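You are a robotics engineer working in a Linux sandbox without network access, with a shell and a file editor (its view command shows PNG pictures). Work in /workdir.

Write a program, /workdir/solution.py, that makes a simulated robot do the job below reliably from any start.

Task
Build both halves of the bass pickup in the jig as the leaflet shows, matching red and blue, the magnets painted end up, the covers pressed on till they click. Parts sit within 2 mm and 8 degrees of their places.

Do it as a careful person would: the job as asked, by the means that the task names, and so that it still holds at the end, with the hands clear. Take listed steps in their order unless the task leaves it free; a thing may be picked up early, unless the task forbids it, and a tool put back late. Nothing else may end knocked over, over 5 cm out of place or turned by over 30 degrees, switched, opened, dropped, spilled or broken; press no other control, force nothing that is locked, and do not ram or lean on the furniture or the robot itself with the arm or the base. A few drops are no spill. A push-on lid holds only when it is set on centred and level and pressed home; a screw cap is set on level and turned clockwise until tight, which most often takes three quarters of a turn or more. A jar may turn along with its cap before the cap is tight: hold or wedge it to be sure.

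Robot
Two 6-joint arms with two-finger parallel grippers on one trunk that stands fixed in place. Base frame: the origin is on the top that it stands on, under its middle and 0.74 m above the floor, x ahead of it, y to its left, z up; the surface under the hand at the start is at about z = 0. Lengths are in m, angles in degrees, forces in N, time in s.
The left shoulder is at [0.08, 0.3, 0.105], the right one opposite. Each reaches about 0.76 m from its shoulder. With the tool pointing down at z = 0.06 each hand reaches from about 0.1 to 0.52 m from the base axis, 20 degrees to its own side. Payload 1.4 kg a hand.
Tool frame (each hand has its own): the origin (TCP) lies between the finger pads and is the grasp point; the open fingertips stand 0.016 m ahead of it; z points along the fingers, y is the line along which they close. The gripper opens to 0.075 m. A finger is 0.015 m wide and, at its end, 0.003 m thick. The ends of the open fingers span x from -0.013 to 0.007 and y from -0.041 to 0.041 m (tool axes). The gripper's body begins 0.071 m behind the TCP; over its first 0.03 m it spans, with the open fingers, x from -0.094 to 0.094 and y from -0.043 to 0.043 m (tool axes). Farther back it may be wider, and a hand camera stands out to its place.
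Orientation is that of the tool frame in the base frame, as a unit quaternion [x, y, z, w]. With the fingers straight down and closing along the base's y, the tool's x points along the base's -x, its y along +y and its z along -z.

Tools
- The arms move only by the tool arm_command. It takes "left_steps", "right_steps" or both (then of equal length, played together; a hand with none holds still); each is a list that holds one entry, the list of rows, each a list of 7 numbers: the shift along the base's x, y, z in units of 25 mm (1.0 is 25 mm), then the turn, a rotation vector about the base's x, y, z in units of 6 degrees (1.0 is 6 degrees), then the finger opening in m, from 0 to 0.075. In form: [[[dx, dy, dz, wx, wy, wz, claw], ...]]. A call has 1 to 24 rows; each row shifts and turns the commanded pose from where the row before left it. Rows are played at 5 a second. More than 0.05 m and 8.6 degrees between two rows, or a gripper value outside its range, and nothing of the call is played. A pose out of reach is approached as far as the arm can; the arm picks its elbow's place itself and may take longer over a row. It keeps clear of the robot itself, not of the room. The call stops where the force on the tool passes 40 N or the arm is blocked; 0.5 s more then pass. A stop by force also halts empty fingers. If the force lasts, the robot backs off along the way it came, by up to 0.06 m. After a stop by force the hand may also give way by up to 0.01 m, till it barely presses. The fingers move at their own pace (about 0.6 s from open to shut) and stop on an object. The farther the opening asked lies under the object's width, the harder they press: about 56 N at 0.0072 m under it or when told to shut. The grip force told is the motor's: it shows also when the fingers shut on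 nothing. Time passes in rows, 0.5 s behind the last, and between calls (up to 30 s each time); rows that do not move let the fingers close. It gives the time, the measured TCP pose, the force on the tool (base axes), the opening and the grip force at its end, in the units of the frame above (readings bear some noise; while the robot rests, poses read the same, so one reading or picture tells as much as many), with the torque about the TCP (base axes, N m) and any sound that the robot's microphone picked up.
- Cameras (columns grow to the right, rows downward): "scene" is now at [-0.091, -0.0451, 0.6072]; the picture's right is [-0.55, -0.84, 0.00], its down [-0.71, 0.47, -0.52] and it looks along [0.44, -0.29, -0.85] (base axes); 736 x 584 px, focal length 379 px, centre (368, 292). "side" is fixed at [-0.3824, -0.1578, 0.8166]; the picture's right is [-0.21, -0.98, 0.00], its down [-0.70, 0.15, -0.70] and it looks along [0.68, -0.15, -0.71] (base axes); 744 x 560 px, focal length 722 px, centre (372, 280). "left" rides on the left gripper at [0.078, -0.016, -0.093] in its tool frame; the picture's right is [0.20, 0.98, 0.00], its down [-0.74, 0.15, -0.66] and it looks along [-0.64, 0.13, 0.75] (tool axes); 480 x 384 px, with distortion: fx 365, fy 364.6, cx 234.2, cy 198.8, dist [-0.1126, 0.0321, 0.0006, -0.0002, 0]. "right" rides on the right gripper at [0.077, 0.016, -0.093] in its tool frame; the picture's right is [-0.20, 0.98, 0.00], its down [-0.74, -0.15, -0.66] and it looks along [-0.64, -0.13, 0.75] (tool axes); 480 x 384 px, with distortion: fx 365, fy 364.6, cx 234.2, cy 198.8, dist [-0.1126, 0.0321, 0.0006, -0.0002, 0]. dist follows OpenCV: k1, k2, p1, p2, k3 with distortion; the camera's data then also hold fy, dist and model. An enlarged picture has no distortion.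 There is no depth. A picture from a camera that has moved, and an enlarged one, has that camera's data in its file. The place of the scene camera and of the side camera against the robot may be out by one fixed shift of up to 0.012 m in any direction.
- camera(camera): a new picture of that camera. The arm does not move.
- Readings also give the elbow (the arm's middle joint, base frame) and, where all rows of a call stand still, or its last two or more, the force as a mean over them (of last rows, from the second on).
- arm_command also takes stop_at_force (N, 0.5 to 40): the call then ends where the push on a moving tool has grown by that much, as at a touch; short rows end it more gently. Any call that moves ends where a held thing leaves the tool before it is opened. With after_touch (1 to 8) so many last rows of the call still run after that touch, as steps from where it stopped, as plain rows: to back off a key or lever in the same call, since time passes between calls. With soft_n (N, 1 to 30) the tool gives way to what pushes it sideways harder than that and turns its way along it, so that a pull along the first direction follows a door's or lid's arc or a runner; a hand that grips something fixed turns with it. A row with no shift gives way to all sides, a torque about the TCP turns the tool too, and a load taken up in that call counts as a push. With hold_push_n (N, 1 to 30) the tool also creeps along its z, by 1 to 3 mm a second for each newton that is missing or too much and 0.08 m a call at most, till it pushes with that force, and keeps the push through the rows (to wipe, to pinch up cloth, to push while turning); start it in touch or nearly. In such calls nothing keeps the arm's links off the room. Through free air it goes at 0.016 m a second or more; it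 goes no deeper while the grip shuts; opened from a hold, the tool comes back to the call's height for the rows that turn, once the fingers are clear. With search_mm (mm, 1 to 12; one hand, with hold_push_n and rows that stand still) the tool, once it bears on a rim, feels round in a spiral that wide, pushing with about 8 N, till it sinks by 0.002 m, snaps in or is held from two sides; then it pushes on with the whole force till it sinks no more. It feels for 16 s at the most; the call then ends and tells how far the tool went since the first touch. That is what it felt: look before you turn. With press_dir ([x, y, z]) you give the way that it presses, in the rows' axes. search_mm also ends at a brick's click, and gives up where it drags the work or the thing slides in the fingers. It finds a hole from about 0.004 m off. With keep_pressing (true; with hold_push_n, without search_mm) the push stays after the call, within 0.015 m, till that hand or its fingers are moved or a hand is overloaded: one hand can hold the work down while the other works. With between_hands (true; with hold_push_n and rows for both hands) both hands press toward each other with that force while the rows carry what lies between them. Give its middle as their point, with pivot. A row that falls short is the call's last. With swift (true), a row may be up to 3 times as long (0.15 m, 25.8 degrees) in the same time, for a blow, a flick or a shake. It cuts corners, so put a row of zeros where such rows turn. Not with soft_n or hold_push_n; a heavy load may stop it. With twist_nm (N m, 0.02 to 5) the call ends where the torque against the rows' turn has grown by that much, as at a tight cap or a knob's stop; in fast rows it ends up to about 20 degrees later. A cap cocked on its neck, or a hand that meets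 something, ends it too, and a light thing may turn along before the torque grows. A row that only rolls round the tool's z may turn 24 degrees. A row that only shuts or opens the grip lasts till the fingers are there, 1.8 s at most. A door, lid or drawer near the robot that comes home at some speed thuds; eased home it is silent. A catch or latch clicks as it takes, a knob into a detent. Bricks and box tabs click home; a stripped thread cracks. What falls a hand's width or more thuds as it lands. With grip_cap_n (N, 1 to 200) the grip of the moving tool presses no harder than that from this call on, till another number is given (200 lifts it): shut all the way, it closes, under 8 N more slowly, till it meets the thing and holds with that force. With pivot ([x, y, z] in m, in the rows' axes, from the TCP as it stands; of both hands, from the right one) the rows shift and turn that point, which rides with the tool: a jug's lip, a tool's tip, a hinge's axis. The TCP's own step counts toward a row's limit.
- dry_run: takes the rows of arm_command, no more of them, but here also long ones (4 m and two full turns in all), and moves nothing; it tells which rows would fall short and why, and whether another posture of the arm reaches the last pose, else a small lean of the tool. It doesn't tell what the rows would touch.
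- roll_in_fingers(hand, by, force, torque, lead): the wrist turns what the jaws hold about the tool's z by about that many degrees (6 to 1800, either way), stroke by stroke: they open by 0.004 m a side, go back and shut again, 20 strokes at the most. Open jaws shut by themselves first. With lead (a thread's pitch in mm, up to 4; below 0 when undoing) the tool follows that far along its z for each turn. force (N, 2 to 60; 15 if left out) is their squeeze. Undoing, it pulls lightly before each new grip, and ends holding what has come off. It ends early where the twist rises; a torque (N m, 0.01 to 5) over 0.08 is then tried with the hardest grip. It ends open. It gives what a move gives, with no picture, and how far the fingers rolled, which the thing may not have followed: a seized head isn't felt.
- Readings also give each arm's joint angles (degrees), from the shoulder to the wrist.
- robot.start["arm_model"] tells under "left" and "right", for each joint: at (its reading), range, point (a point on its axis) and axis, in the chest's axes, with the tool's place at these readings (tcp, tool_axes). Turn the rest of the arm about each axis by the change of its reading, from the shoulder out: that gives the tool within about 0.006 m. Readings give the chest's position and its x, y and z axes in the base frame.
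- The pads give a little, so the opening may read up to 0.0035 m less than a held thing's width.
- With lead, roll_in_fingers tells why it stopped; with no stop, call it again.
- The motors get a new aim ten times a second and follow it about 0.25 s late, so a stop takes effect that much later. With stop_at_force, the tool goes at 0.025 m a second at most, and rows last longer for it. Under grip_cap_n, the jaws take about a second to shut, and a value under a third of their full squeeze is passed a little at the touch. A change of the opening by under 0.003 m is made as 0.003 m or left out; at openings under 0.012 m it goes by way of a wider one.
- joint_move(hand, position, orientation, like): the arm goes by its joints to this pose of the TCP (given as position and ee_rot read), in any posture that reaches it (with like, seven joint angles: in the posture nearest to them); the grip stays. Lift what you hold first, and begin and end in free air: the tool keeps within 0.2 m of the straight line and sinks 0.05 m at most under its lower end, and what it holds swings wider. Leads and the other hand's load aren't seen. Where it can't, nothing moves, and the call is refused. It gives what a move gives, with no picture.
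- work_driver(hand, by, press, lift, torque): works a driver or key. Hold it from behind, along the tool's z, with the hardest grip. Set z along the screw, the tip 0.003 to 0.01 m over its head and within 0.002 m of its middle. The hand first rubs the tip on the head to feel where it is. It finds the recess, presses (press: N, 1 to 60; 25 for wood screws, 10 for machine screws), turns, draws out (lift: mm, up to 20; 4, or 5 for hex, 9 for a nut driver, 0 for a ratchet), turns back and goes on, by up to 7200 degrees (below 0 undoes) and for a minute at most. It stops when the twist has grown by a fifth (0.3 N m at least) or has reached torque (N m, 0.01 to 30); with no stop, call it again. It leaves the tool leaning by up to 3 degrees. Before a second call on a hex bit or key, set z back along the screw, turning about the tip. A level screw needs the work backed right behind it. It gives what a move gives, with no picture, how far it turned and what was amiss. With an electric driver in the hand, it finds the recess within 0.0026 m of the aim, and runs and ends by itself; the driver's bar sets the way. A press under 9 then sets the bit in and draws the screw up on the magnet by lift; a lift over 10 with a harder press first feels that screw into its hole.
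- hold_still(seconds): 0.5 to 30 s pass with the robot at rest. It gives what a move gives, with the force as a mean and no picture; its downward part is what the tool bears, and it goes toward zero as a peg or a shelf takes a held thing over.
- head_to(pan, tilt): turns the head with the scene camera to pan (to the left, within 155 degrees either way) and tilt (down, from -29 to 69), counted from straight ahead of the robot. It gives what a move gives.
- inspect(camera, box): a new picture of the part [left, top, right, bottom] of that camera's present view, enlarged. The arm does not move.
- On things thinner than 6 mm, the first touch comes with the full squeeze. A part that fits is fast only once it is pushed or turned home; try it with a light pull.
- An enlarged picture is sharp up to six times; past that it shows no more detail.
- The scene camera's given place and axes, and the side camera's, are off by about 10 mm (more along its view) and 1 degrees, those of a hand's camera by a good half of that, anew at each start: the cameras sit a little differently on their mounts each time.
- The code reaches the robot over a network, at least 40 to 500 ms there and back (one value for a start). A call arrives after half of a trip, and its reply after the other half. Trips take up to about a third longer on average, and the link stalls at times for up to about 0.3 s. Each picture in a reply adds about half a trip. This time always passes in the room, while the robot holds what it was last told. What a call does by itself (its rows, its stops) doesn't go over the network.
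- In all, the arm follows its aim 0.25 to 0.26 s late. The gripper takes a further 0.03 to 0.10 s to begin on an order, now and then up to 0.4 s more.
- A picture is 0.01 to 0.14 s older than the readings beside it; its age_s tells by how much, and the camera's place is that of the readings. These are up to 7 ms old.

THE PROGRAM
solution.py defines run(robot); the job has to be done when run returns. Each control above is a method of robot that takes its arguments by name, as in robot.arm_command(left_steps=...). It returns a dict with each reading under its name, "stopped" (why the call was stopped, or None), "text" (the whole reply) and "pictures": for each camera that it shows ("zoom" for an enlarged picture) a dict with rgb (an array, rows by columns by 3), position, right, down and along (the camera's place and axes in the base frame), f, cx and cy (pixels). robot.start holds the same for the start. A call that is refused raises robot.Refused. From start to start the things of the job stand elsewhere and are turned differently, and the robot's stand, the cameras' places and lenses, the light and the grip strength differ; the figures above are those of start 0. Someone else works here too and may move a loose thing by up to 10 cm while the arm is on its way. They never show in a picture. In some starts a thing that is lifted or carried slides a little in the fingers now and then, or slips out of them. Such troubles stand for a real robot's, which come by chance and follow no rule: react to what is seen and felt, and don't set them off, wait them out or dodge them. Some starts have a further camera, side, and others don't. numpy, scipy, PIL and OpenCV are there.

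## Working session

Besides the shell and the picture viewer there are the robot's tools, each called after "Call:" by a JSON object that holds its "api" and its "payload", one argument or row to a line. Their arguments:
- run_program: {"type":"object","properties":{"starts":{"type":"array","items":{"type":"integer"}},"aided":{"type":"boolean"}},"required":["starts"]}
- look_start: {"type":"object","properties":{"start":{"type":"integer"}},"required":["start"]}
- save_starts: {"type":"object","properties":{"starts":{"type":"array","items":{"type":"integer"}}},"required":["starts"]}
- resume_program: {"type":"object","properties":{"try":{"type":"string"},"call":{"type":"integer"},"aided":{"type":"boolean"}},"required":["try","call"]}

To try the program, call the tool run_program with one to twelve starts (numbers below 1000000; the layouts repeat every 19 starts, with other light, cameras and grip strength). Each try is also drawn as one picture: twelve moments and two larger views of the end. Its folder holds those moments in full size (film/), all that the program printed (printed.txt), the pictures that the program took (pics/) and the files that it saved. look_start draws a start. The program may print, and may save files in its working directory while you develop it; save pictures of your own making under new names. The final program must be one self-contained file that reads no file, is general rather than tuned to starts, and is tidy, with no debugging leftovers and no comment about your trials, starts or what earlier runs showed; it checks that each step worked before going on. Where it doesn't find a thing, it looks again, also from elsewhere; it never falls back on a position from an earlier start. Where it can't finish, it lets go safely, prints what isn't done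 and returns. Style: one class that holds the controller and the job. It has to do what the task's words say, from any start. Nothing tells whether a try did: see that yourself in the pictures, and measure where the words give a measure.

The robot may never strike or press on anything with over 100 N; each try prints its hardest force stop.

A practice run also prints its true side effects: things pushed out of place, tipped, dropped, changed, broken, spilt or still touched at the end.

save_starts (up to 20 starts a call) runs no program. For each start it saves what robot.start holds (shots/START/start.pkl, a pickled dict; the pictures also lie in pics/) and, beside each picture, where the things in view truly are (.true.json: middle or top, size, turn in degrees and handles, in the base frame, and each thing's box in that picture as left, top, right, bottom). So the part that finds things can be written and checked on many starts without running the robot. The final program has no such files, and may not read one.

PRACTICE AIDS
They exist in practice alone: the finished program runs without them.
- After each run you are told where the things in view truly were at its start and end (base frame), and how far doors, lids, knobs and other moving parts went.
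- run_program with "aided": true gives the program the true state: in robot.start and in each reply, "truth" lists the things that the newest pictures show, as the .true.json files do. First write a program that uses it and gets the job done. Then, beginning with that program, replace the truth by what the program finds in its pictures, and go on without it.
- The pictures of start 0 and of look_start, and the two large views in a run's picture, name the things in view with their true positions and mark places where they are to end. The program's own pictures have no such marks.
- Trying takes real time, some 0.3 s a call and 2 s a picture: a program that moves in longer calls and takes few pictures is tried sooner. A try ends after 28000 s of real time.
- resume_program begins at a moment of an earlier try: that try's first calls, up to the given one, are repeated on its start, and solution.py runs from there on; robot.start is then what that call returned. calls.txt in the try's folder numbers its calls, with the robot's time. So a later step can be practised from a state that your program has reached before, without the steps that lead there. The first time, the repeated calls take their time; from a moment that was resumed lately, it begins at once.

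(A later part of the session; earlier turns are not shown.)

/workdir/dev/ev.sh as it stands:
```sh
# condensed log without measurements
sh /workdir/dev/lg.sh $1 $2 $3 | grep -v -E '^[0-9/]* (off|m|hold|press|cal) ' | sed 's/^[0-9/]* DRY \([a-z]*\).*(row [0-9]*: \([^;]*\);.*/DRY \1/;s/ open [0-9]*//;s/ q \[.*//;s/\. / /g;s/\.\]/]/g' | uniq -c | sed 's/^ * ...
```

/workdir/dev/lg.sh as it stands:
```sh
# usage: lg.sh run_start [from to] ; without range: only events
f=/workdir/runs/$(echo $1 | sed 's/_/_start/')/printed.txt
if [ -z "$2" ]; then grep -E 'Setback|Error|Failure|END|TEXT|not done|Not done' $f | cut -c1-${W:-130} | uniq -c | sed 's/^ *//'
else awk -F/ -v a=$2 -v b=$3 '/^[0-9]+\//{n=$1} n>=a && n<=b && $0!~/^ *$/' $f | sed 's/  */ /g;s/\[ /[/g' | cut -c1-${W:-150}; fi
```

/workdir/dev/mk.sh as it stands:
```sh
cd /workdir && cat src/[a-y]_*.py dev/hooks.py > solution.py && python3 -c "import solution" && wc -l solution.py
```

```bash
cd /workdir && cat src/o_plan.py src/c_models.py
```

```text
    # ------------------------------------------------------------ planning

    def tall_obstacles(self, arm):
        """The robot's other parts, the leaflet and the wall behind it, each with a margin."""
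        other = self.arms[arm is self.arms[0]]
        bodies = [grown(body, 4) for body in self.trunk] + [grown(planes(balls_at(other, PARKED, 75)[:, :3]), 45)]
        if self.leaflet is not None:
            bodies += [planes(apply(self.leaflet, LEAFLET_ZONE)),
                       planes(apply(self.leaflet @ pose(y=700), box(2000, 500, -500, 1500)))]
        return bodies

    def obstacles(self, arm, without=None):
        return (self.tall_obstacles(arm) + bracket_bodies(self.jig)
                + [body_of(thing) for thing in self.fixed_things() + self.loose if thing is not without])

    def room_at(self, arm, tool, gap, obstacles, lift=CARRY_HEIGHT):
        """The clearance on the way down to a tool pose; none at all if the arm can't go that way."""
        low = posture_for(arm, tool)
        path = None if low is None else rising_path(arm, low, lift)
        if path is None:
            return -np.inf
        balls = np.vstack([balls_at(arm, path[i], gap) for i in (0, 1, -1)])
        under_camera = apply(tool @ arm.mount, (0, 0, -9))[2] - 22
        return min(clearance(balls, obstacles), under_camera, np.abs(arm.limits.T + arm.offset - low).min() / DEG / 2)

    def approach(self, seat, hold, obstacles):
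        """The pose in which a part that is held so goes best into its seat, or None."""
        turns = (0, 180, 20, -20, 160, -160) if seat.kind == "magnet" else (0, 180)
        options = []
        for turn in turns:
            goal = seat_pose(seat, self.jig) @ pose(rz=turn * DEG)
            room = self.room_at(self.builder, goal @ inv(hold), 45, obstacles, ENTRY_DEPTHS[seat.kind] + 25)
            options.append((min(room, 12) - (turn % 180 > 0), goal))
        room, goal = max(options, key=lambda option: option[0])
        return goal if room > 3 else None

    def plans(self, thing, seat, arms):
        """The ways to take a thing, the best first. A direct one lets it go into the seat as it is held."""
        obstacles = {arm.name: self.obstacles(arm, thing) for arm in arms}
        tall, queue = self.tall_obstacles(self.builder), []
        for grasp in grasps(thing):
            for arm in arms:
                direct = grasp.use == "insert" and arm is self.builder and seat is not None
                cost = grasp.cost + RELAY_COST * (not direct) + 50 * (arm is not self.builder)
                heapq.heappush(queue, (cost, len(queue), False, SimpleNamespace(**vars(grasp), arm=arm, direct=direct)))
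        while queue:
            cost, order, checked, plan = heapq.heappop(queue)
            if checked:
                yield plan
                continue
            tool = thing.pose @ plan.tool
            room = self.room_at(plan.arm, tool, plan.opening, obstacles[plan.arm.name])
            if room > -SQUEEZE:
                if plan.direct and self.approach(seat, plan.hold, tall) is None:
                    plan.direct, cost = False, cost + RELAY_COST
                cost += 80 * sum(apart(tool, failed) < 45 for failed in self.shunned)
                heapq.heappush(queue, (cost + 100 / np.clip(room, 1, 15) + 100 * max(0, 1 - room), order, True, plan))

    def free_spots(self, arm, seat):
        """Poses in which the arm can set its load down so that the builder can take it well, the nearest first."""
        load, ease, obstacles = arm.load, eased(arm.hold), self.obstacles(arm)
        table = planes(np.vstack([self.tabletop, (0, 0), *(other.points[0, :2] for other in self.arms)]))
        places = np.mgrid[0:600:20, -700:700:20, 5:6].reshape(3, -1).T
        room = np.min([outside(body, places) for body in obstacles], axis=0) - SIZES[load.kind][0]
        reach = norm(places[:, :2] - self.builder.points[0, :2], axis=1)
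        cost = (norm(places - self.tool(arm)[:3, 3], axis=1) / 10 + np.abs(reach - 300) / 5 - np.minimum(room, 45)
                + 3 * np.maximum(outside(table, places[:, :2]) + 25, 0))
        usable = (room > 15) & (reach > 170) & (reach < 430) & (outside(table, places[:, :2]) < 0)
        for x, y, _ in places[usable][np.argsort(cost[usable])][:60]:
            bearing = np.arctan2(y - arm.points[0, 1], x - arm.points[0, 0])
            for turn in np.radians([0, 30, -30, 60, -60, 90, -90]):
                goal = pose(x, y, rz=bearing + turn - heading(inv(arm.hold) @ DOWN))
                if self.room_for_load(arm, goal @ ease) > 5:
                    plan = next(self.plans(make_thing(load.kind, load.colour, goal), seat, [self.builder]), None)
                    if plan and (plan.direct or plan.use == "stand up" or seat is None):
                        yield goal @ ease

    def room_for_load(self, arm, goal):
        """The clearance of the hand and its load when that is set down in this pose."""
        obstacles = self.obstacles(arm)
        return min(self.room_at(arm, goal @ inv(arm.hold), arm.gap + 16, obstacles),
                   clearance(carried(part_balls(arm.load.kind), raised(goal, 4)), obstacles) - 3)

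    def routes(self, arm, goal):
        """Paths to a posture that keep clear of everything known, the shortest first."""
        start, obstacles = arm.angles, self.obstacles(arm)

        def room(angles):
            balls = balls_at(arm, angles, max(arm.gap, arm.opening))
            if arm.load is not None:
                balls = np.vstack([balls, carried(part_balls(arm.load.kind), tool_pose(arm, angles) @ arm.hold)])
            return clearance(balls, obstacles)

        def swung(posture, like):
            return np.r_[like[0], posture[1:5], like[5]]

        shapes = [posture_for(arm, pose(*arm.points[0, :2] + (radius, 0), height, ry=(90 - height) / 250) @ DOWN)
                  for radius, height in ((320, 90), (230, 90), (300, 150), (160, 130))]
        shapes = [shape for shape in shapes if shape is not None] + [PARKED]
        middle = (start + goal) / 2
        detours = [[]] + [[swung(shape, like)] for shape in shapes[:-1] for like in (middle, goal, start)]
        detours += [[swung(shape, start * roll), swung(shape, goal * roll)]
                    for shape in shapes for roll in (np.ones(6), np.arange(6) < 5)]
        least = min(room(start), room(goal))
        for needed in (min(8, least - 1), min(0, least - 3)):
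            for stops in detours:
                path = [step for a, b in zip([start, *stops], [*stops, goal]) for step in level_path(arm, a, b)]
                if all(room(angles) > needed for angles in path):
                    yield path

    def first_refused(self, arm, postures):
        """The index of the first of these postures that the robot would not reach, or None."""
        steps = [[row for row, _ in self.rows(arm, [angles - arm.offset for angles in postures], split=False)]]
        short = re.search(r"fall short: row (\d+)", self.robot.dry_run(**{arm.name + "_steps": steps})["text"])
        return int(short[1]) - 1 if short else None

    def travel(self, arm, tool, height=0.0, leeway=1.0):
        """Takes the tool to that height over a pose to which it can go down. Returns whether there was a way."""
        low = posture_for(arm, tool)
        up = None if low is None else rising_path(arm, low, height)
        for path in islice(self.routes(arm, up[-1]), 8) if up else ():
            samples = [path[i] for i in np.linspace(0, len(path) - 1, 13, endpoint=False).astype(int)]
            refused = self.first_refused(arm, samples + up[::-2] + postures_round(low, leeway))
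            if refused is None:
                self.move(arm, path)
                return True
            if refused >= len(samples) - 1:
                break
        return False

    def park(self, arm):
        if not is_parked(arm):
            path = None if self.jig is None else next(self.routes(arm, PARKED), None)
            self.move(arm, path or level_path(arm, arm.angles, PARKED))

    def engage(self, arm):
        """Gets an arm ready to work, with the other one out of its way."""
        self.park(self.arms[arm is self.arms[0]])
        if arm.sightings is None:
            self.calibrate(arm)


# ---------------------------------------------------------------- the things and the hand

SIZES = {"plate": (31, 15, 8), "coil": (28, 12, 14), "magnet": (4, 4, 19), "fallen magnet": (9.5, 4, 8),
         "cover": (31, 15, 12), "holder": (70, 18, 12), "label": (32, 9, 0.2),
         "jig": (100, 45, 18)}                              # half length, half width, height
PART_COUNTS = {"plate": 2, "coil": 2, "magnet": 8, "cover": 2}
JIG_TOP = SIZES["jig"][2]
NESTS = {"red": (-48, 6.1), "blue": (48, 6.1)}              # beside the label of that colour
LABEL_ROW = -31
HOLES = (-17.25, -5.75, 5.75, 17.25)
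PAINT = {"red": REDDER, "blue": BLUER}
PAINT_FOOT = 10.5                                           # a magnet is bare below this height
PAINT_MIDDLES = {"magnet": (0, 0, 14.7), "fallen magnet": (5.2, 0, 4)}
FALLEN = pose(-9.5, 0, 4, ry=np.pi / 2)                     # a magnet's own frame when it lies, painted end toward x
BRACKET_HEIGHT = 3.8
PLATE_FLOOR = 3.0
LEAFLET = np.array([(-210, 0, 0), (210, 0, 0), (210, 135, 265), (-210, 135, 265), (-210, 193, 0), (210, 193, 0)])
LEAFLET_ZONE = np.vstack([LEAFLET, LEAFLET + (0, 0, 28)]) * (1.07, 1, 1)       # with a margin, except at its foot
GRIPPER_BODY = box(94, 43, -101, -71)
FINGERTIP = 16.0
FINGER = np.array([(-65, -90, 10, 28), (-45, -58, 10, 19), (-8, -24, 8, 5.5),
                   (FINGERTIP, -5, 7, 3)])                  # sections: z, back, front, thickness


def jig_edges(eye, colour=None):
    a, b, wall, end = 31.4, 15.45, 5.6, 17
    c, d = a + wall, b + wall
    sides = (((end, -d), (c - 3, -d), 8), ((c, 3 - d), (c, d - 3), 16), ((c - 3, d), (end, d), 8),
             ((end, d), (end, b), 2), ((end, b), (a, b), 6), ((a, b), (a, -b), 14),
             ((a, -b), (end, -b), 6), ((end, -b), (end, -d), 2))
    bracket = np.vstack([line_edge((*p, 0), (*q, 0), count, DARK) for p, q, count in sides])
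    brackets = np.vstack([moved(bracket, pose(*nest, JIG_TOP + BRACKET_HEIGHT, rz=turn))
                          for nest in NESTS.values() for turn in (0, np.pi)])
    labels = [moved(rectangle_edge(31.95, 9, JIG_TOP, PAINT[name], spacing=3), pose(x, LABEL_ROW))
              for name, (x, _) in NESTS.items()]
    rim = rectangle_edge(99.2, 44.5, JIG_TOP, BLUER, spacing=6)
    return np.vstack([silhouette(brackets, JIG_TOP, eye), *labels, rim[facing(rim, eye) < -0.1]])


def plate_edges(eye, colour=None):
    rim, lip = rectangle_edge(30.8, 14.85, 7.9, ANY, 2), rectangle_edge(28.6, 12.55, 8, ANY, 1, reach=1.3)
    return np.vstack([rim, moved(rim, pose(z=-7.8))[facing(rim, eye) > 0.15], lip,
                      moved(lip, pose(z=PLATE_FLOOR - 8))[facing(lip, eye) < -0.3]])


def coil_edges(eye, colour):
    flange = rectangle_edge(28, 12, 11.8, -DARK if colour == "red" else BLUER, 5, reach=1.2)
    return np.vstack([silhouette(rectangle_edge(28, 12, 14, PAINT[colour], 5), 0, eye),
                      flange[facing(flange, eye) > 0.3], *(circle_edge(x, 4.25, 14, DARK) for x in HOLES)])


def cover_edges(eye, colour=None):
    brow = rectangle_edge(31, 15, 11.7, ANY, 2, reach=1.6)
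    return np.vstack([silhouette(rectangle_edge(31, 15, 11.7, ANY, 2), 0, eye), brow[facing(brow, eye) > 0.25],
                      *(circle_edge(x, 4.74, 12, DARK) for x in HOLES)])


def magnet_edges(eye, colour, foot=1.6, bare_reach=0.5):
    """The painted end's outline, and the bare end, which is faint where it stands and mirrors the table."""
    def near(edges):
        return edges[facing(edges, eye) > 0]

    paint, toward = PAINT[colour], pose(rz=np.arctan2(eye[1], eye[0]))
    slope = (eye[2] - 19) / max(norm(eye[:2]), 1)
    flanks = [line_edge(*[(0, 4 * side, z) for z in heights[::side]], 6, ANY, reach) for side in (1, -1)
              for heights, reach in (((PAINT_FOOT, 18.4), np.inf), ((2, PAINT_FOOT), bare_reach))]
    top = circle_edge(0, 4, 19 - 0.6 * min(abs(slope), 1), paint * np.sign(slope), 32)
    edges = [moved(np.vstack(flanks), toward), top[facing(top, eye) * slope < 0],
             near(circle_edge(0, 4, PAINT_FOOT, paint, 32)), near(circle_edge(0, 4, foot, ANY, reach=bare_reach))]
    if slope > 0.3:
        edges += [near(circle_edge(0, radius, z, ANY, reach=0.35)) for radius, z in ((3.4, 19), (4, 18.4))]
    return np.vstack(edges)


def fallen_magnet_edges(eye, colour):
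    return moved(magnet_edges(apply(inv(FALLEN), eye), colour, 0.7, np.inf), FALLEN)


def holder_edges(eye, colour=None):
    return np.vstack([silhouette(rectangle_edge(70, 18, 12, ANY, 2, spacing=5), 0, eye),
                      *(circle_edge(x, 5, 12, DARK, 12) for x in (-51, -17, 17, 51))])


def leaflet_edges(eye, colour=None):
    return np.vstack([line_edge(LEAFLET[i], LEAFLET[(i + 1) % 4], 30, -DARK) for i in range(4)])


EDGES = {"plate": plate_edges, "coil": coil_edges, "cover": cover_edges, "magnet": magnet_edges,
         "fallen magnet": fallen_magnet_edges, "holder": holder_edges}


def make_thing(kind, colour, frame, trust=2.0):
    return SimpleNamespace(kind=kind, colour=colour, pose=frame, trust=trust)


def sort_of(thing):
    """What part a thing is, however it lies."""
    return thing.kind.split()[-1], thing.colour


def edges_of(thing):
    return lambda eye: EDGES[thing.kind](eye, thing.colour)


def corners_of(thing):
    half_length, half_width, height = SIZES[thing.kind]
    return apply(thing.pose, box(half_length, half_width, 0, height))


def body_of(thing, frame=np.eye(4)):
    return planes(apply(frame, corners_of(thing)))


def bracket_bodies(jig=np.eye(4)):
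    return [planes(apply(jig @ pose(x + side, y, JIG_TOP), box(10, 21, 0, BRACKET_HEIGHT)))
            for x, y in NESTS.values() for side in (-27, 27)]


def finger_edges(eye, gap):
    """The fingers' outline in the tool frame."""
    outer = (((9.74, 18.29, -45), (7.89, 5.02, -8), 20), ((7.89, 4.79, 0), (7, 2.99, 14), 12),
             ((7, 2.52, 14.54), (7, 0.52, 14.54), 2))
    inner = (((7, 0.52, 16), (-4, 0.52, 16), 8), ((-9.29, 0.52, 13), (-39.22, 0.52, -30), 20))
    edges = []
    for side in (1, -1):
        for *ends, count in outer + inner * bool(side * eye[1] < gap / 2 - 3):
            ends = [(x, side * (gap / 2 + y), z) for x, y, z in ends]
            edges.append(line_edge(*ends[::side], count, DARK))
    return np.vstack(edges)


def finger_bodies(gap):
    """The corners of each finger's tip and root in the tool frame."""
    return [np.array([(x, side * (gap / 2 + y), z) for z, back, front, thick in pair
                      for x in (back, front) for y in (0, thick)])
            for side in (1, -1) for pair in (FINGER[1:3], FINGER[2:])]


def hand_balls(gap, camera):
    """Balls (centre, radius) that fill the hand, in the tool frame."""
    balls = [(x, y, -72, 24) for x in (-75, -44, -12) for y in (-28, 28)]
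    balls += [(*camera + (4, 0, -8), 22), (40, 0, -105, 22), (-44, 0, -120, 36), (-44, 0, -166, 40)]
    for z in (14.5, 11, 7, 2, -3, -9, -16, -25, -35, -47, -62):
        back, front, thick = (np.interp(z, FINGER[:, 0], column) for column in FINGER.T[1:])
        balls += [(x, side * (gap + thick) / 2, z, thick / 2)
                  for x in np.linspace(back + thick / 2, front - thick / 2, 5) for side in (1, -1)]
    return np.array(balls, float)


def part_balls(kind):
    """Points round a part's underside, as balls without a radius."""
    half_length, half_width, _ = SIZES[kind]
    return np.array([(x, y, 0, 0) for x in np.linspace(-half_length, half_length, 7) for y in (-half_width, half_width)])
```

```bash
cd /workdir && cat dev/hooks.py; sh dev/lg.sh 022_814
```

```text
import pickle, time, traceback, sys
np.set_printoptions(precision=1,suppress=True,linewidth=200)
U=np.array([1,1,1,1/DEG,1/DEG,1/DEG])
_fit_edges,_fit_around=fit_edges,fit_around
VERB=False;T0=time.time();LIMIT=4200
DEV=SimpleNamespace(depth=0,shares=[],me=None)
def _rec(view,model,f,blockers,guess):
    DEV.shares.append(f.share)
    if hasattr(view,'shot'):
        eye=view.pose[:3,3];P=apply(f.pose,model(apply(inv(f.pose),eye))[:,:3])
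        view.shot['fits'].append(dict(pose=f.pose,guess=guess,share=f.share,px=project(view,apply(inv(view.pose),P[~hidden(P,blockers,eye)])).astype(np.float32)))
def fit_edges(view,model,guess,spread,reaches,blockers=(),anchor=None):
    f=_fit_edges(view,model,guess,spread,reaches,blockers,anchor)
    if not DEV.depth: _rec(view,model,f,blockers,guess)
    return f
def fit_around(view,model,guess,spread,reaches,blockers=(),*a,**k):
    DEV.depth+=1;f=_fit_around(view,model,guess,spread,reaches,blockers,*a,**k);DEV.depth-=1
    if not DEV.depth: _rec(view,model,f,blockers,guess)
    return f
_fit_thing=fit_thing
def fit_thing(view,thing,spread,doubt,blockers,*a,**k):
    DEV.depth+=1;f=_fit_thing(view,thing,spread,doubt,blockers,*a,**k);DEV.depth-=1
    _rec(view,edges_of(thing),f,blockers,thing.pose);DEV.thing=f.share,coordinates(inv(thing.pose)@f.pose)*U;return f
class Spy:
    def __init__(s,r): s.r=r;s.start=r.start;s.Refused=r.Refused;s.n=0;s.t=0;s.truth=None
    def __getattr__(s,name):
        def call(**k):
            if time.time()-T0>LIMIT: raise RuntimeError('dev time limit')
            s.n+=1;r=getattr(s.r,name)(**k);s.t=r.get('t',s.t)
            if r.get('pictures') and 'truth' in r: s.truth=r['truth']['things'] if isinstance(r['truth'],dict) else r['truth']
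            if name in('arm_command','joint_move','hold_still'):
                for l in r['text'].split('\n'):
                    if not l.startswith(('t:','left_','right_','chest','head pan','left joints allow','right joints allow')): DEV.me.log('TEXT',l[:300])
            if name=='dry_run' and 'fall short' in r['text']: DEV.me.log('DRY',r['text'][:160].replace('\n','|').replace(' would fall short',''))
            return r
        return call
class Dev(PickupBuilder):
    shift=0
    def __init__(s,robot):
        DEV.me=s;s.shots=[];s.moves=[];s.states={};super().__init__(Spy(robot))
    def log(s,*a): print('%d/%.0f'%(s.robot.n,s.robot.t),*a)
    def tr(s,kind,p):
        L=[t for t in s.robot.truth or [] if t['name'].endswith(kind.split()[-1])]
        if not L: return ''
        t=min(L,key=lambda t:norm(np.array(t['centre'])*1000-p-s.shift));return 'true %s %s %s'%([round(x*1000) for x in (*t['centre'][:2],t['foot_top_z'][0],t['centre'][2]-t['size'][2]/2)],t['yaw'],t['tilt'])
    def look(s,arm,point=None,span=None):
        v=super().look(arm,point,span);tags=[f.name for f in traceback.extract_stack()[-6:-1] if f.name not in('look_at',)]
        v.shot=dict(n=s.robot.n,t=s.robot.t,tag=' '.join(dict.fromkeys(tags[-3:])),cam=v.pose,tool=s.tool(arm),gap=arm.gap,fits=[],truth=s.robot.truth,fingers=s.fingers(arm),load=arm.load and (arm.load.kind,arm.load.colour));s.shots.append(v.shot);return v
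    def search(s,w=None):
        s.log('SEARCH');super().search(w)
    def note(s,*a):
        k=len(s.loose);super().note(*a)
        if s.loose[k:]: s.log(' found',' '.join('%s%s(%.0f,%.0f,%.0f|%.1f)'%((t.colour or '_')[0],t.kind[:3],*t.pose[:3,3],t.trust) for t in s.loose[k:]))
    def sight_jig(s,arm):
        super().sight_jig(arm);s.log(' cal',arm.name,len(arm.sightings),'%.2f'%arm.mount_share,arm.offset/DEG,arm.shift,arm.mount[:3,3])
    def hover(s,thing,seat):
        p=super().hover(thing,seat);G=inv(p.hold)@DOWN;s.log(' hover',thing.kind,thing.pose[:3,3],p.arm.name,'direct' if p.direct else 'RELAY','tilt %.0f'%(lean(thing.pose@G)/DEG),'open',p.opening,'cost %.0f'%p.cost,'q',(p.arm.angles/DEG).round());return p
    def relocate(s,arm,thing,doubt):
        T=thing.pose
        try:
            super().relocate(arm,thing,doubt)
            if thing.kind=='coil' and s.robot.truth: s.shift=min((np.array(t['centre'])*1000-thing.pose[:3,3] for t in s.robot.truth),key=norm)*[1,1,0]
        finally: s.log('  reloc',*['%.2f'%f['share'] for f in s.shots[-1]['fits'][::max(1,len(s.shots[-1]['fits'])-1)]],coordinates(inv(T)@thing.pose)*U,thing.kind[:3],'z %.1f'%thing.pose[2,3],s.tr(thing.kind,T[:3,3]))
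    def measure_hold(s,arm,view=None,*a,**k):
        H=arm.hold
        try: return super().measure_hold(arm,view,*a,**k)
        finally:
            s.hs=DEV.shares[-1]
            if view is None: s.log('  hold %.2f'%s.hs,np.r_[arm.hold[:3,3]-H[:3,3],coordinates(arm.hold@inv(H))[3:]/DEG],'gap %.1f'%arm.gap)
    def measure_jig(s,arm,view,jig,new,thorough=False):
        J=super().measure_jig(arm,view,jig,new,thorough)
        if arm.load is not None:
            g=turned_like(new.kind,seat_pose(s.seat,J),new.pose);s.log('   m %.2f %.2f'%(s.hs,DEV.shares[-1]),coordinates(inv(g)@new.pose)*U,'F',arm.force,s.tr(new.kind,new.pose[:3,3]+[0,0,8]))
        return J
    def insert(s,seat):
        s.seat=seat;return super().insert(seat)
    def seated_part(s,seat,*a):
        p=None
        try: p=super().seated_part(seat,*a);return p
        finally: s.log('  CHECK',*(['%.2f'%f['share'] for f in s.shots[-1]['fits']]),'' if seat.kind=='magnet' else DEV.thing[1],p and coordinates(inv(seat_pose(seat,np.eye(4)))@p.pose)*U,s.tr(seat.kind,seat_pose(seat,s.jig)[:3,3]))
    def put_down(s,arm,seat):
        super().put_down(arm,seat);s.log(' put down',s.loose[-1].pose[:3,3])
    def play(s,arm,c,**k):
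        if s.drop:
            rows=s.rows(arm,c);i=min(int(s.drop*(len(rows)-3)),21);s.drop=None;rows=rows[:i+3]
            for r,_ in rows[i:]: r[6]=(arm.gap+9)/1000
            r=s.robot.arm_command(**{arm.name+'_steps':[[r for r,_ in rows]]});arm.command=rows[-1][1];s.take_reading(r)
            L,arm.load=arm.load,None;s.set_fingers(arm,0);arm.load=L;raise Setback('TEST drop row %d at %s'%(i,(inv(s.jig)@s.tool(arm))[:3,3]))
        r=super().play(arm,c,**k);s.moves and s.moves[-1]['plays'].append((c,arm.motors))
        if sys._getframe(1).f_code.co_name=='press': s.log('   press F',arm.force,s.tool(arm)[:3,3],'lean %.1f'%(lean(s.tool(arm)@DOWN)/DEG),'lead',(arm.command-arm.motors)/DEG)
        return r
    def nudge(s,arm,*a,**k):
        q=arm.angles;s.want=None;r=super().nudge(arm,*a,**k)
        if r and VERB: s.log('      n',*('%s'%(x[FINE_JOINTS]/DEG).round(2).tolist() for x in(s.want-q,arm.angles-q,arm.lag[1],arm.lag[-1])))
        return r
    def move(s,arm,path,*a,**k):
        s.want=path and path[-1];m=dict(n=s.robot.n,by=[f.name for f in traceback.extract_stack()[-7:-1]],arm=arm.name,q0=arm.angles,c0=arm.command,path=path,lag={k:v.copy() for k,v in arm.lag.items()},offset=arm.offset,plays=[]);s.moves.append(m)
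        try: return super().move(arm,path,*a,**k)
        finally:
            m['q1']=arm.angles
            if path:
                m['err']=e=s.tool(arm)[:3,3]-tool_pose(arm,path[-1])[:3,3]
                if norm(e)>7: s.log('    off',e,m['by'][-1])
    def install(s,kind,colour,half,*a):
        s.log('INSTALL',kind,half);return super().install(kind,colour,half,*a)
    def travel(s,arm,tool,height=0.,*a):
        k=len(s.built)
        if START>=DROPS and START<1000 and arm.load is not None and k not in s.dropped and (k in(4+START%4,8+START//4%4) or k==[0,1,2,3,12,13][START%6]):
            s.dropped.add(k);s.drop=RNG.uniform(.25,1)
        return super().travel(arm,tool,height,*a)
    drop=None
    def plans(s,thing,seat,arms):
        force=800<=START<900 and thing.kind!='magnet' and len(arms)==2 and len(s.built)<4 and not s.shunned
        for p in super().plans(thing,seat,arms):
            c=coordinates(p.tool@p.hold)
            if not force: yield p
            elif (abs(c[5])>.1 if (START+len(s.built))%3 else abs(c[5])<.1 and norm(c[:2])>1): s.log(' SKEW',c*U);yield p
    dropped=set()
    def work(s):
        if not 800<=START<900: return s.run()
        s.persist(s.prepare)
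        plates = {half: s.install("plate", None, half, None, pose(*NESTS[half], JIG_TOP)) for half in NESTS}
        coils = {half: s.install("coil", half, half, plates[half], pose(z=PLATE_FLOOR)) for half in NESTS};arm=s.builder;rec=[]
        for half in NESTS:
            for x in HOLES:
                seat=SimpleNamespace(kind='magnet',colour=half,half=half,base=coils[half],offset=pose(x),visited=False,clicks=0)
                def step():
                    s.unload(seat);s.outdated=False
                    if not s.stock(sort_of(seat)): return
                    s.fetch(seat);s.drop=RNG.uniform(.6,1)
                    try: s.insert(seat)
                    except Setback as e: s.log(e)
                    s.recover();s.revisit(seat);s.look(arm);s.look(arm,apply(s.jig,(*NESTS[half],28)),120)
                s.persist(step)
                s.note=lambda *a:None
        pickle.dump((s.jig,s.built,s.loose,s.leaflet),open('state.pkl','wb'))
        next(s.fixed_views());s.robot.camera(camera='scene');pickle.dump(s.robot.truth,open('truth.pkl','wb'))
    def touch_down(s,arm,*a):
        z=s.tool(arm)[2,3];n=s.robot.n;super().touch_down(arm,*a);s.log('  touch %d steps %.1f'%(s.robot.n-n,s.tool(arm)[2,3]-z),'F',arm.force,'lean %.0f'%(lean(s.tool(arm)@DOWN)/DEG),'load %.1f'%(lean(s.tool(arm)@arm.hold)/DEG) if arm.load else '')
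import os
RNG=np.random.default_rng();DROPS=900;START=int("0"+"".join(filter(str.isdigit,os.getcwd().split("start")[-1])))
def run(robot):
    e=Dev(robot);t=time.time()
    try: getattr(e,'work',e.build)()
    except Exception: print(traceback.format_exc())
    e.log('END built',len(e.built),'real %.0f cpu %.0f'%(time.time()-t,time.process_time()))
    pickle.dump(e.moves,open('moves.pkl','wb'));pickle.dump(e.shots,open('shots.pkl','wb'));print(' '*3000)
1 Setback: the plate is out of the hands' reach
1 Setback: the plate is not where it was
1 Setback: the plate is out of the hands' reach
1 Setback: the plate is not where it was
1 Setback: the plate is out of the hands' reach
1 Setback: the plate is not where it was
1 Setback: the plate is out of the hands' reach
1 Setback: the plate is not where it was
1 Setback: the plate is out of the hands' reach
1 Setback: the plate is not where it was
1     raise Failure("there were too many setbacks")
1 <run_path>.Failure: there were too many setbacks
1 306/554 END built 1 real 1059 cpu 331
```

```bash
cd /workdir && W=260 sh dev/ev.sh 022_814 0 130 | head -60
```

```text
0/0 SEARCH
20/10 found _hol(172,-50,0|1.7) _hol(486,-390,0|1.5) _cov(435,-27,0|1.7) _cov(348,-361,0|1.7) rcoi(260,-297,0|1.8) bcoi(526,-251,0|1.8) _pla(322,145,0|1.8) _pla(746,-302,0|1.5) rmag(161,-37,6|1.7) rmag(372,-74,0|1.7) rmag(266,-45,0|1.7) rmag(180,26,0|1.7) bmag
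27/44 INSTALL plate red
27/44 SKEW [0 0 -0 -0 0 20]
29/51 hover plate [321.8 144.8 0 ] right direct tilt 18 cost 151
31/51 reloc 0.93 [-0.1 -0.1 0.3 0 0 -0 ] pla z 4.4 true [316, 138, 0, 0] -165.0 0
34/56 reloc 0.88 [-0.4 -0.3 -0.3 0 0 0.1] pla z 4.1 true [316, 138, 0, 0] -165.0 0
61/96 CHECK 0.80 0.90 0.89 [0.5 -0.1 -0.5 0.1 -0.1 0 ] [0 0.2 0 0 0 -0.2] true [324, -131, 18, 18] 135.0 0
61/96 INSTALL plate blue
Setback: the plate is out of the hands' reach
63/103 SEARCH
82/108 found _pla(730,-299,11|1.2) rmag(651,-701,0|1.2)
82/108 SKEW [0 -0 0 -0 0 20]
84/148 hover plate [729.9 -298.8 11 ] right RELAY tilt 50 cost 170
85/148 found _pla(744,-320,0|1.2)
86/148 reloc 0.37 0.44 [0 0 0 0 0 0] pla z 11.0 true [735, -313, 0, 0] -12.0 0
Setback: the plate is not where it was
Setback: the plate is out of the hands' reach
90/159 SEARCH
109/166 found _pla(730,-299,11|0.7)
115/200 found _cov(457,-38,0|1.5) _cov(362,-387,0|1.6) rcoi(270,-319,0|1.8) rmag(390,-87,0|1.7)
```

```bash
cd /workdir && cat src/m_motion.py; cat src/d_arm.py
```

```text
# ---------------------------------------------------------------- the controller and the job

class Setback(Exception):
    """A step went wrong in a way that calls for a fresh look."""


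class Failure(Exception):
    """A step can't be done."""


class PickupBuilder:
    """Finds the parts, and guides each one into its place by the hand's camera."""

    def __init__(self, robot):
        self.robot = robot
        self.arms = [make_arm(robot.start, name) for name in ("left", "right")]
        self.trunk = trunk_bodies(np.zeros(3), self.arms)
        self.jig = self.leaflet = self.builder = None
        self.loose, self.built = [], []     # things on the table; parts in the jig, in its frame
        self.tabletop = []                  # places where things have been seen to stand
        self.mirages = []                   # places where a thing was sought in vain
        self.shunned = []                   # grasps that failed
        self.outdated, self.clicks = False, 0
        self.corrections = {"scene": np.eye(4), "side": np.eye(4)}

    # ------------------------------------------------------------ moving

    def take_reading(self, reply):
        self.clicks += bool(re.search("heard:.*(snap|click)", reply["text"]))
        for arm in self.arms:
            arm.motors = motor_angles(arm, reply)
            arm.angles = arm.motors - gear_play(arm.command - arm.motors) + arm.offset
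            arm.gap = reply[arm.name + "_finger_gap"] * 1000
            arm.force = np.array(reply.get(arm.name + "_mean force", reply[arm.name + "_contact_force"]))

    def tool(self, arm):
        return tool_pose(arm, arm.angles)

    def rows(self, arm, commands, split=True):
        """The rows that lead through these joint commands, each with the command that it reaches."""
        result, before, waiting = [], arm.command, list(commands)
        while waiting:
            origin, goal = tool_pose(arm, before), tool_pose(arm, waiting[0])
            shift, turn = goal[:3, 3] - origin[:3, 3], coordinates(goal @ inv(origin))[3:]
            if split and (norm(shift) > 49 or norm(turn) > 8.4 * DEG):
                waiting.insert(0, (before + waiting[0]) / 2)
            else:
                before = waiting.pop(0)
                result.append((np.r_[shift / 25, turn / (6 * DEG), arm.opening / 1000].tolist(), before))
        return result

    def play(self, arm, commands, **options):
        """Plays joint commands and returns the robot's last reply."""
        rows = self.rows(arm, commands)
        for part in np.array_split(np.arange(len(rows)), -(-len(rows) // 24)):
            reply = self.robot.arm_command(**{arm.name + "_steps": [[rows[i][0] for i in part]]}, **options)
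            arm.command = rows[part[-1]][1]
            self.take_reading(reply)
            if reply["stopped"]:
                raise Setback(f"the {arm.name} arm stopped: {reply['stopped']}")
            if "out of reach" in reply["text"]:
                raise Setback(f"the {arm.name} arm could not follow")
            if arm.load is not None and arm.gap < 3:
                raise Setback(f"the {arm.load.kind} slipped out")
        return reply

    def move(self, arm, path, speed=0.8, free=True):
        """Follows a path of postures, leading each joint by as much as friction holds it back."""
        if path is None:
            raise Setback("the way is out of the arm's reach")
        path = np.array([arm.angles, *path])
        frames = [tool_pose(arm, angles) for angles in path]
        steps = [coordinates(inv(a) @ b) for a, b in zip(frames, frames[1:])]
        marks = np.cumsum([0] + [max(norm(step[:3]) / 45, norm(step[3:]) / (7.5 * DEG), 1e-6) for step in steps])
        stations, stride = [marks[-1]], 0.025
        while stations[0] > stride:
            stations.insert(0, stations[0] - stride)
            stride = min(2.2 * stride, speed, max(0.6 * stations[0], 0.15))
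        held, way, commands = path[0].copy(), np.zeros(6), []
        for station in stations:
            angles = np.array([np.interp(station, marks, joint) for joint in path.T])
            moving = np.abs(angles - held) > 0.02 * DEG
            way[moving], held[moving] = np.sign(angles - held)[moving], angles[moving]
            lag = np.where(way > 0, arm.lag[1], arm.lag[-1]) * np.abs(way)
            commands.append(np.where(way != 0, held - arm.offset + lag, arm.command))
        reply = self.play(arm, commands + [commands[-1], commands[-1] - lag / 2])
        trailed = commands[-1] + arm.offset - arm.angles
        if free:
            if (np.abs(trailed) > 4 * DEAD_BAND.clip(DEG)).any():
                raise Setback(f"the {arm.name} arm fell short of its goal")
            for sign, lags in arm.lag.items():
                stuck = sign * (arm.angles - path[0]) < 0.04 * DEG
                change = sign * np.clip(sign * trailed, 0.3 * DEAD_BAND, 1.8 * DEAD_BAND) - lags
                lags += np.where(stuck, 0.9 * change + sign * 0.05 * DEG, 0.35 * change) * (way == sign)
        return reply

    def straight(self, arm, goal, speed=0.45, free=True):
        return self.move(arm, straight_path(arm, arm.angles, goal), speed, free)

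    def set_fingers(self, arm, opening, **options):
        arm.opening = float(opening)
        return self.play(arm, [arm.command] * 2, **options)

    def regain(self, arm):
        """Makes the commanded pose known again by sending the arm to where it stands."""
        self.take_reading(self.robot.hold_still(seconds=1.0))
        here, arm.command = tool_pose(arm, arm.motors), arm.motors
        with suppress(self.robot.Refused):
            self.take_reading(self.robot.joint_move(
                hand=arm.name, position=((here[:3, 3] - arm.shift) / 1000).tolist(),
                orientation=Rotation.from_matrix(here[:3, :3]).as_quat().tolist(),
                like=np.insert(arm.motors / DEG, 2, 0).tolist()))

    def nudge(self, arm, frame, goal, tolerance, **options):
        """Takes a frame that rides on the hand toward the goal by the shoulder and the wrist, which step finest.

        A joint stays still if its share of the way is within its tolerance. Returns whether any moved.
        """
        scale = np.array([1, 1, 1, 30])
        slope = jacobian(arm, links(arm, arm.angles), frame[:3, 3])[np.ix_([0, 1, 2, 5], FINE_JOINTS)] * scale[:, None]
        miss = np.r_[goal[:3, 3] - frame[:3, 3], coordinates(goal @ inv(frame))[5]] * scale
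        turns = np.linalg.solve(slope, miss)
        turns[np.abs(turns) * norm(slope, axis=0) < tolerance] = 0
        if turns.any():
            self.move(arm, [arm.angles + np.eye(6)[:, FINE_JOINTS] @ turns], **options)
        return turns.any()

    def trim(self, arm, hold, goal, tolerance):
        """Nudges till the readings put the frame that is held so at the goal. Returns whether that took any."""
        count = 0
        while count < 5 and self.nudge(arm, self.tool(arm) @ hold, goal, tolerance):
            count += 1
        return count > 0

    def settle(self, arm, goal, tolerance=0.8):
        """Brings the tool to the goal on a straight line, and then closer than friction would leave it."""
        self.straight(arm, goal, 0.4)
        self.trim(arm, np.eye(4), goal, tolerance)

    def touch_down(self, arm, steps=4):
        """Lowers the tool in small steps until it bears lightly on something."""
        origin = self.tool(arm)
        for _ in range(steps):
            before = self.tool(arm)
            self.nudge(arm, before, raised(origin, before[2, 3] - origin[2, 3] - 4), (0, 0.5, 9, 9), speed=0.08, free=False)
            if before[2, 3] - self.tool(arm)[2, 3] < 2:
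                break

    def rise(self, arm, height):
        """Lifts the tool; at the end of the arm's reach by the shoulder alone."""
        self.move(arm, rising_path(arm, arm.angles, height) or [arm.angles - np.eye(6)[1] * height / 600], 0.5)


# ---------------------------------------------------------------- the arm's mechanics

JOINTS = [0, 1, 3, 4, 5, 6]                                         # the readings list one fixed joint too
FINE_JOINTS = [1, 3, 4, 5]
DEAD_BAND = np.array([0.62, 1.4, 1.2, 1.0, 1.05, 1.0]) * DEG        # how far a joint trails its command
GEAR_GIVE = np.array([0.0, 0.05, 0.03, 0.18, 0.2, 0.08])            # link against motor, per lead of the command
STIFFNESS = np.array([80, 80, 80, 10, 10, 10]) * 1000.0             # N mm a radian
BASE_PLAY = 0.2 * DEG
DOWN = pose(ry=np.pi)                                               # fingers down, the hand camera toward -x
READY = np.radians([0, 10, 105, 65, 90, 0])
PARKED = np.radians([0, -35, 85, 70, 90, 0])


def make_arm(start, name):
    """An arm's model and state.

    Its angles are the true ones: the motors' less their play, plus the offset. The shift takes
    its own readings into the frame in which the things are noted.
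    """
    model, chest = start["arm_model"][name], np.round(start["chest position"], 3)
    axes = np.array(model["axis"])[JOINTS]
    angles = np.radians(model["at"])[JOINTS]
    tool = pose(*(model["tcp"] + chest) * 1000, *Rotation.from_matrix(np.transpose(model["tool_axes"])).as_rotvec())
    lens = make_view(start["pictures"][name])
    return SimpleNamespace(
        name=name, axes=axes / norm(axes, axis=1, keepdims=True), tool=tool, zero=angles,
        points=(np.array(model["point"])[JOINTS] + chest) * 1000, limits=np.radians(model["range"])[JOINTS],
        lens=lens, mount=inv(tool) @ lens.pose, mount_share=0.5,
        motors=angles, angles=angles, command=angles, offset=np.zeros(6), shift=np.zeros(3), sightings=None,
        lag={1: DEAD_BAND.copy(), -1: -DEAD_BAND}, opening=75.0, gap=75.0, load=None, hold=None)


def links(arm, angles):
    """How each link has moved from the model's posture."""
    frames, frame = [], np.eye(4)
    for axis, point, angle in zip(arm.axes, arm.points, angles - arm.zero):
        turn = pose(0, 0, 0, *axis * angle)
        turn[:3, 3] = point - turn[:3, :3] @ point
        frame = frame @ turn
        frames.append(frame)
    return np.array(frames)


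def tool_pose(arm, angles):
    return links(arm, angles)[-1] @ arm.tool


def jacobian(arm, frames, point):
    """The shift of a point on the hand, and the hand's turn, for each joint."""
    axes = np.einsum("nij,nj->ni", frames[:, :3, :3], arm.axes)
    pivots = np.einsum("nij,nj->ni", frames[:, :3, :3], arm.points) + frames[:, :3, 3]
    return np.vstack([np.cross(axes, point - pivots).T, axes.T])


def solve(arm, goal, angles, margin=5 * DEG):
    """The joint angles near the given ones that put the tool at the goal, or None."""
    low, high = arm.limits.T + arm.offset + [[margin], [-margin]]
    low[2] = 20 * DEG + margin      # the elbow stays bent
    for _ in range(25):
        frames = links(arm, angles)
        tool = frames[-1] @ arm.tool
        miss = np.r_[goal[:3, 3] - tool[:3, 3], coordinates(goal @ inv(tool))[3:]] * LEVER
        if norm(miss) < 0.01:
            return angles
        slope = jacobian(arm, frames, tool[:3, 3]) * LEVER[:, None]
        step = np.linalg.solve(slope.T @ slope + np.eye(6), slope.T @ miss)
        angles, before = np.clip(angles + step * min(1, 0.6 / np.abs(step).max()), low, high), angles
        if np.abs(angles - before).max() < 0.02 * np.abs(step).max():
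            break
    return None


def motor_angles(arm, reply):
    """The joint readings, sharpened with the finer reading of the tool's pose."""
    angles = np.radians(reply[arm.name + "_joint angles"])[JOINTS]
    frames = links(arm, angles)
    tool = frames[-1] @ arm.tool
    read = pose(*np.array(reply[arm.name + "_position"]) * 1000 + arm.shift,
                *Rotation.from_quat(reply[arm.name + "_ee_rot"]).as_rotvec())
    miss = np.r_[read[:3, 3] - tool[:3, 3], coordinates(read @ inv(tool))[3:]]
    weight = np.repeat([1 / 0.1, 1 / 8e-4], 3)
    slope = np.vstack([jacobian(arm, frames, tool[:3, 3]) * weight[:, None], np.eye(6) / 6e-4])
    return angles + np.linalg.lstsq(slope, np.r_[miss * weight, np.zeros(6)], rcond=None)[0]


def fit_arm(arm, jig):
    """Finds the joint offsets and the shift with which all the arm's sightings show the jig in this pose."""
    spread = np.r_[np.radians([2, 0.7, 0.7, 2, 2, 2]), 30, 30, 3]

    def misses(values):
        into_jig = inv(jig) @ pose(*values[6:] - arm.shift)
        seen = [coordinates(into_jig @ tool_pose(arm, angles + values[:6]) @ arm.mount @ sighted)
                for angles, sighted in arm.sightings]
        return np.r_[values / spread, np.ravel(seen * LEVER / 0.75)]

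    offset, shift = np.split(least_squares(misses, np.r_[arm.offset, arm.shift], x_scale=spread).x, [6])
    arm.points, arm.tool = arm.points + shift - arm.shift, pose(*shift - arm.shift) @ arm.tool
    arm.angles, arm.offset, arm.shift = arm.angles + offset - arm.offset, offset, shift


def gear_play(lead):
    """How far the links trail the motors while the commands lead these by so much."""
    play = GEAR_GIVE * np.clip(lead, -2 * DEAD_BAND, 2 * DEAD_BAND)
    play[0] = BASE_PLAY * np.tanh(lead[0] / (0.15 * DEG))
    return play


def posture_for(arm, goal):
    """The elbow-up joint angles that put the tool at the goal, or None."""
    outward = goal[:2, 3] - arm.points[0, :2]
    if norm(outward) > 700:
        return None
    bearing = np.arctan2(outward[1], outward[0])
    roll = wrap(heading(goal @ DOWN) - bearing)
    return solve(arm, goal, np.r_[bearing / arm.axes[0, 2], np.radians([25, 95, 60, 90]), roll / arm.axes[5, 2]])


def postures_round(angles, leeway):
    """Postures that the commands may pass through while they lead the joints to these angles."""
    return [angles + leeway * DEAD_BAND * (swing, lift, bend, bend, 0, 0) for bend, swing, lift in product((1, -1), repeat=3)]


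def is_parked(arm):
    return np.abs(arm.angles - PARKED).max() < 8 * DEG


def straight_path(arm, angles, goal):
    """Postures that take the tool to the goal on a straight line, or None."""
    origin = tool_pose(arm, angles)
    way, path = coordinates(inv(origin) @ goal), [angles]
    for share in np.linspace(0, 1, int(norm(way * LEVER) / 12) + 2)[1:]:
        path.append(solve(arm, origin @ pose(*way * share), path[-1], margin=3 * DEG))
        if path[-1] is None:
            return None
    return path[1:]


def rising_path(arm, angles, height):
    """Postures that lift the tool by that height, or None. Once over the parts, a leaning tool also draws back."""
    tool, path = tool_pose(arm, angles), [angles]
    for step in np.linspace(0, height, 5)[1:]:
        path.append(solve(arm, pose(*-0.5 * max(0, step - 15) * tool[:2, 2], step) @ tool, path[-1], margin=3 * DEG))
        if path[-1] is None:
            return None
    return path


def level_path(arm, angles, goal):
    """Postures that turn all joints evenly to the goal's while the tool's height changes evenly."""
    first, last = tool_pose(arm, angles)[2, 3], tool_pose(arm, goal)[2, 3]
    path = []
    for share in np.linspace(0, 1, int(np.abs(goal - angles).max() / (3 * DEG)) + 2)[1:]:
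        between = angles + share * (goal - angles)
        tool = tool_pose(arm, between)
        level = solve(arm, raised(tool, first + share * (last - first) - tool[2, 3]), between, margin=3 * DEG)
        path.append((between, level))
    even, levelled = zip(*path)
    return list(even if max(first, last) > 180 or any(level is None for level in levelled) else levelled)


def arm_balls(arm, angles):
    """Balls along the upper arm, the forearm and the wrist."""
    shoulder, elbow, wrist, knuckle = (apply(frame, point) for frame, point
                                       in zip(links(arm, angles)[1:5], arm.points[1:5]))
    centres = np.vstack([np.linspace(shoulder, elbow, 5)[3:], np.linspace(elbow, wrist, 6)[1:], knuckle])
    return np.c_[centres, np.full(len(centres), 38)]


def carried(balls, frame):
    return np.c_[apply(frame, balls[:, :3]), balls[:, 3]]


def balls_at(arm, angles, gap):
    """Balls that fill the arm and its hand in that posture."""
    return np.vstack([arm_balls(arm, angles), carried(hand_balls(gap, arm.mount[:3, 3]), tool_pose(arm, angles))])


def clearance(balls, obstacles):
    """The least gap between these balls and these convex bodies."""
    return min((outside(body, balls[:, :3]) - balls[:, 3]).min() for body in obstacles)


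def column(foot, head, radius):
    """The planes of a round column between two points."""
    ring = [(radius * np.cos(angle), radius * np.sin(angle), 0) for angle in np.arange(12) * np.pi / 6]
    return planes(np.vstack([np.add(ring, foot), np.add(ring, head)]))


def trunk_bodies(origin, arms):
    """The head's post, and the arms' pedestals with their foot plates."""
    post = (((0, 0, 0), (0, 0, 40), 60), ((0, 0, 40), (-10, 0, 95), 41), ((-20, 0, 90), (-160, 0, 600), 26))
    feet = [arm.points[0] * (1, 1, 0) for arm in arms]
    return ([column(origin + foot, origin + head, radius) for foot, head, radius in post]
            + [column(foot, foot + (0, 0, 165), 56) for foot in feet] + [planes(foot + box(36, 100, 0, 20)) for foot in feet])


def grown(body, margin):
    return body - [0, 0, 0, margin]
```

```bash
cd /workdir && for s in 800 801 803 804 805 815 816; do echo "== $s"; grep -E 'SKEW|Setback|END' runs/022_start$s/printed.txt | sed 's/  */ /g' | cut -c1-70 | uniq -c | awk '{$1=$1};1' | tr '\n' ';' ; echo; done
```

```text
== 800
1 27/42 SKEW [ 0. 0. 0. 0. 0. 20.];1 56/87 SKEW [ -0. -12. 0. 0. 0. 0.];1 87/132 SKEW [ 0. 0. 0. 0. 0. -20.];1 137/202 SKEW [ 0. 0. 0. 0. -0. -20.];1 Setback: the right arm stopped: stopped in row 6 (right hand): the hel;1 178/245 SKEW [ 0. -0. -0. 0. 0. -20.];1 447/626 END built 4 real 904 cpu 82;
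== 801
1 27/39 SKEW [ 0. 12. 0. 0. 0. 0.];1 125/158 SKEW [ 0. 0. 0. -0. -0. 20.];1 153/204 SKEW [ 0. 0. 0. 0. 0. 20.];1 182/243 SKEW [ 0. 0. 0. 0. 0. -20.];1 212/292 SKEW [ 0. 12. -0. 0. 0. 0.];1 465/621 END built 4 real 933 cpu 77;
== 803
1 27/56 SKEW [ 0. 0. 0. 0. 0. -20.];1 58/115 SKEW [ -0. -12. -0. 0. -0. 0.];1 97/190 SKEW [ 0. 0. 0. 0. 0. -20.];1 125/241 SKEW [ 0. 0. 0. 0. 0. 20.];1 361/673 END built 4 real 874 cpu 67;
== 804
1 27/40 SKEW [ -0. -12. -0. 0. -0. 0.];1 Setback: the plate is not in its place;1 84/101 SKEW [ 0. 12. 0. 0. 0. 0.];1 116/175 SKEW [-0. -0. -0. 0. -0. 20.];1 148/220 SKEW [ 0. 0. -0. 0. 0. -20.];1 217/306 SKEW [ 0. 12. 0. 0. 0. 0.];1 447/612 END built 4 real 926 cpu 98;
== 805
1 27/53 SKEW [ 0. 0. -0. 0. -0. 20.];1 52/101 SKEW [ 0. 0. -0. -0. 0. 20.];1 89/170 SKEW [ 0. -12. 0. 0. 0. 0.];1 125/233 SKEW [ 0. 0. 0. 0. 0. -20.];1 409/723 END built 4 real 966 cpu 79;
== 815
1 27/50 SKEW [ 0. 0. -0. 0. 0. -20.];1 57/104 SKEW [ 0. 12. 0. 0. 0. 0.];1 82/153 SKEW [ 0. 0. 0. 0. 0. 20.];1 116/213 SKEW [ 0. -0. 0. 0. 0. -20.];1 350/613 END built 4 real 836 cpu 64;
== 816
1 27/48 SKEW [ 0. 12. 0. 0. 0. 0.];1 64/109 SKEW [ 0. -0. -0. 0. 0. -20.];1 95/159 SKEW [ 1.1 -6.5 0. -0. -0. 20. ];1 121/204 SKEW [ 0. 0. 0. 0. 0. 20.];1 148/246 SKEW [ 0. 12. 0. 0. 0. 0.];1 178/296 SKEW [ -0. -12. 0. 0. 0. 0.];1 Setback: the magnet is not where it was;1 448/710 END built 4 real 981 cpu 96;
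```

```bash
cd /workdir && W=200 sh dev/lg.sh 022_804 27 90; W=200 sh dev/ev.sh 022_801 27 125; sh dev/mk.sh
```

```text
27/40 cal right 2 0.94 [0.1 0.1 -0.1 -0.9 0.9 -1.2] [-17.2 -0.4 0.2] [78.1 21.3 -97.8]
27/40 INSTALL plate red
27/40 SKEW [-0. -12. -0. 0. -0. 0.]
29/47 hover plate [472.4 -165.4 0. ] right direct tilt 10 open 60 cost 126 q [18. 44. 55. 72. 96. 35.]
31/47 reloc 0.90 [0.1 -0.1 0.7 0. 0. 0. ] pla z 0.7 true [485, -165, 0, 0] 163.0 0
34/52 reloc 0.90 [1. 1.4 -0.3 0. 0. 0.3] pla z 0.4 true [485, -165, 0, 0] 163.0 0
38/61 off [-1.5 -0.3 -8.2] rise
42/65 hold 0.78 [-0.2 -0.2 0.9 -0.1 1. -0.1] gap 29.2
42/65 m 0.78 0.86 [0.1 1.9 32.7 0.5 -1.1 0.2] F [-0.2 0.8 -1. ] true [323, -132, 51, 52] 136.0 1
45/69 m 0.85 0.87 [-0.7 -1.9 8.2 -0.5 1.7 0.5] F [0.1 -0.7 -0.4] true [325, -130, 26, 27] 135.0 2
49/73 m 0.86 0.86 [0.1 -1. 8.6 -0.5 1.5 -0. ] F [0.2 -0.1 -0.7] true [324, -130, 26, 27] 135.0 2
57/84 m 0.73 0.82 [-1.6 -0.1 1.2 0.5 1.2 -0.7] F [-0.9 0.4 5.4] true [325, -132, 18, 20] 135.0 3
60/89 CHECK 0.86 0.56 0.79 [1.8 0.3 2.4 -0. -3.7 -0. ] None true [325, -132, 18, 20] 135.0 4
Setback: the plate is not in its place
65/94 CHECK 0.80 0.55 0.82 [-0.3 0.9 3.9 0.9 -5.9 0.9] None true [325, -132, 18, 20] 135.0 4
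65/94 SEARCH
66/100 off [-4.5 -0.4 6.3] park
84/101 SKEW [0. 12. 0. 0. 0. 0.]
86/138 hover plate [310.9 -130.8 21.9] right direct tilt 6 open 60 cost 120 q [29. 12. 98. 67. 96. 73.]
88/138 reloc 0.76 [2.1 0.2 -2.5 -0.3 1.4 0.1] pla z 19.7 true [325, -132, 18, 20] 135.0 4
27/39 INSTALL plate red
27/39 SKEW [0 12 0 0 0 0]
30/49 hover plate [385.6 -63.8 0 ] right direct tilt 0 cost 120
32/49 reloc 0.93 [-0.4 0.3 1.8 0 0 -0.1] pla z 1.8 true [396, -47, 0, 0] 120.0 0
35/56 reloc 0.89 [0.5 0.1 -0.6 0 0 0.2] pla z 1.2 true [396, -47, 0, 0] 120.0 0
125/158 CHECK 0.79 0.83 0.89 [-0.5 0 0.6 -0.2 -0.3 -0.1] [-0.4 -0.2 0 0 0 0.2] true [324, -131, 18, 18] 135.0 0
125/158 INSTALL plate blue
125/158 SKEW [0 0 0 -0 -0 20]
1828 solution.py
```

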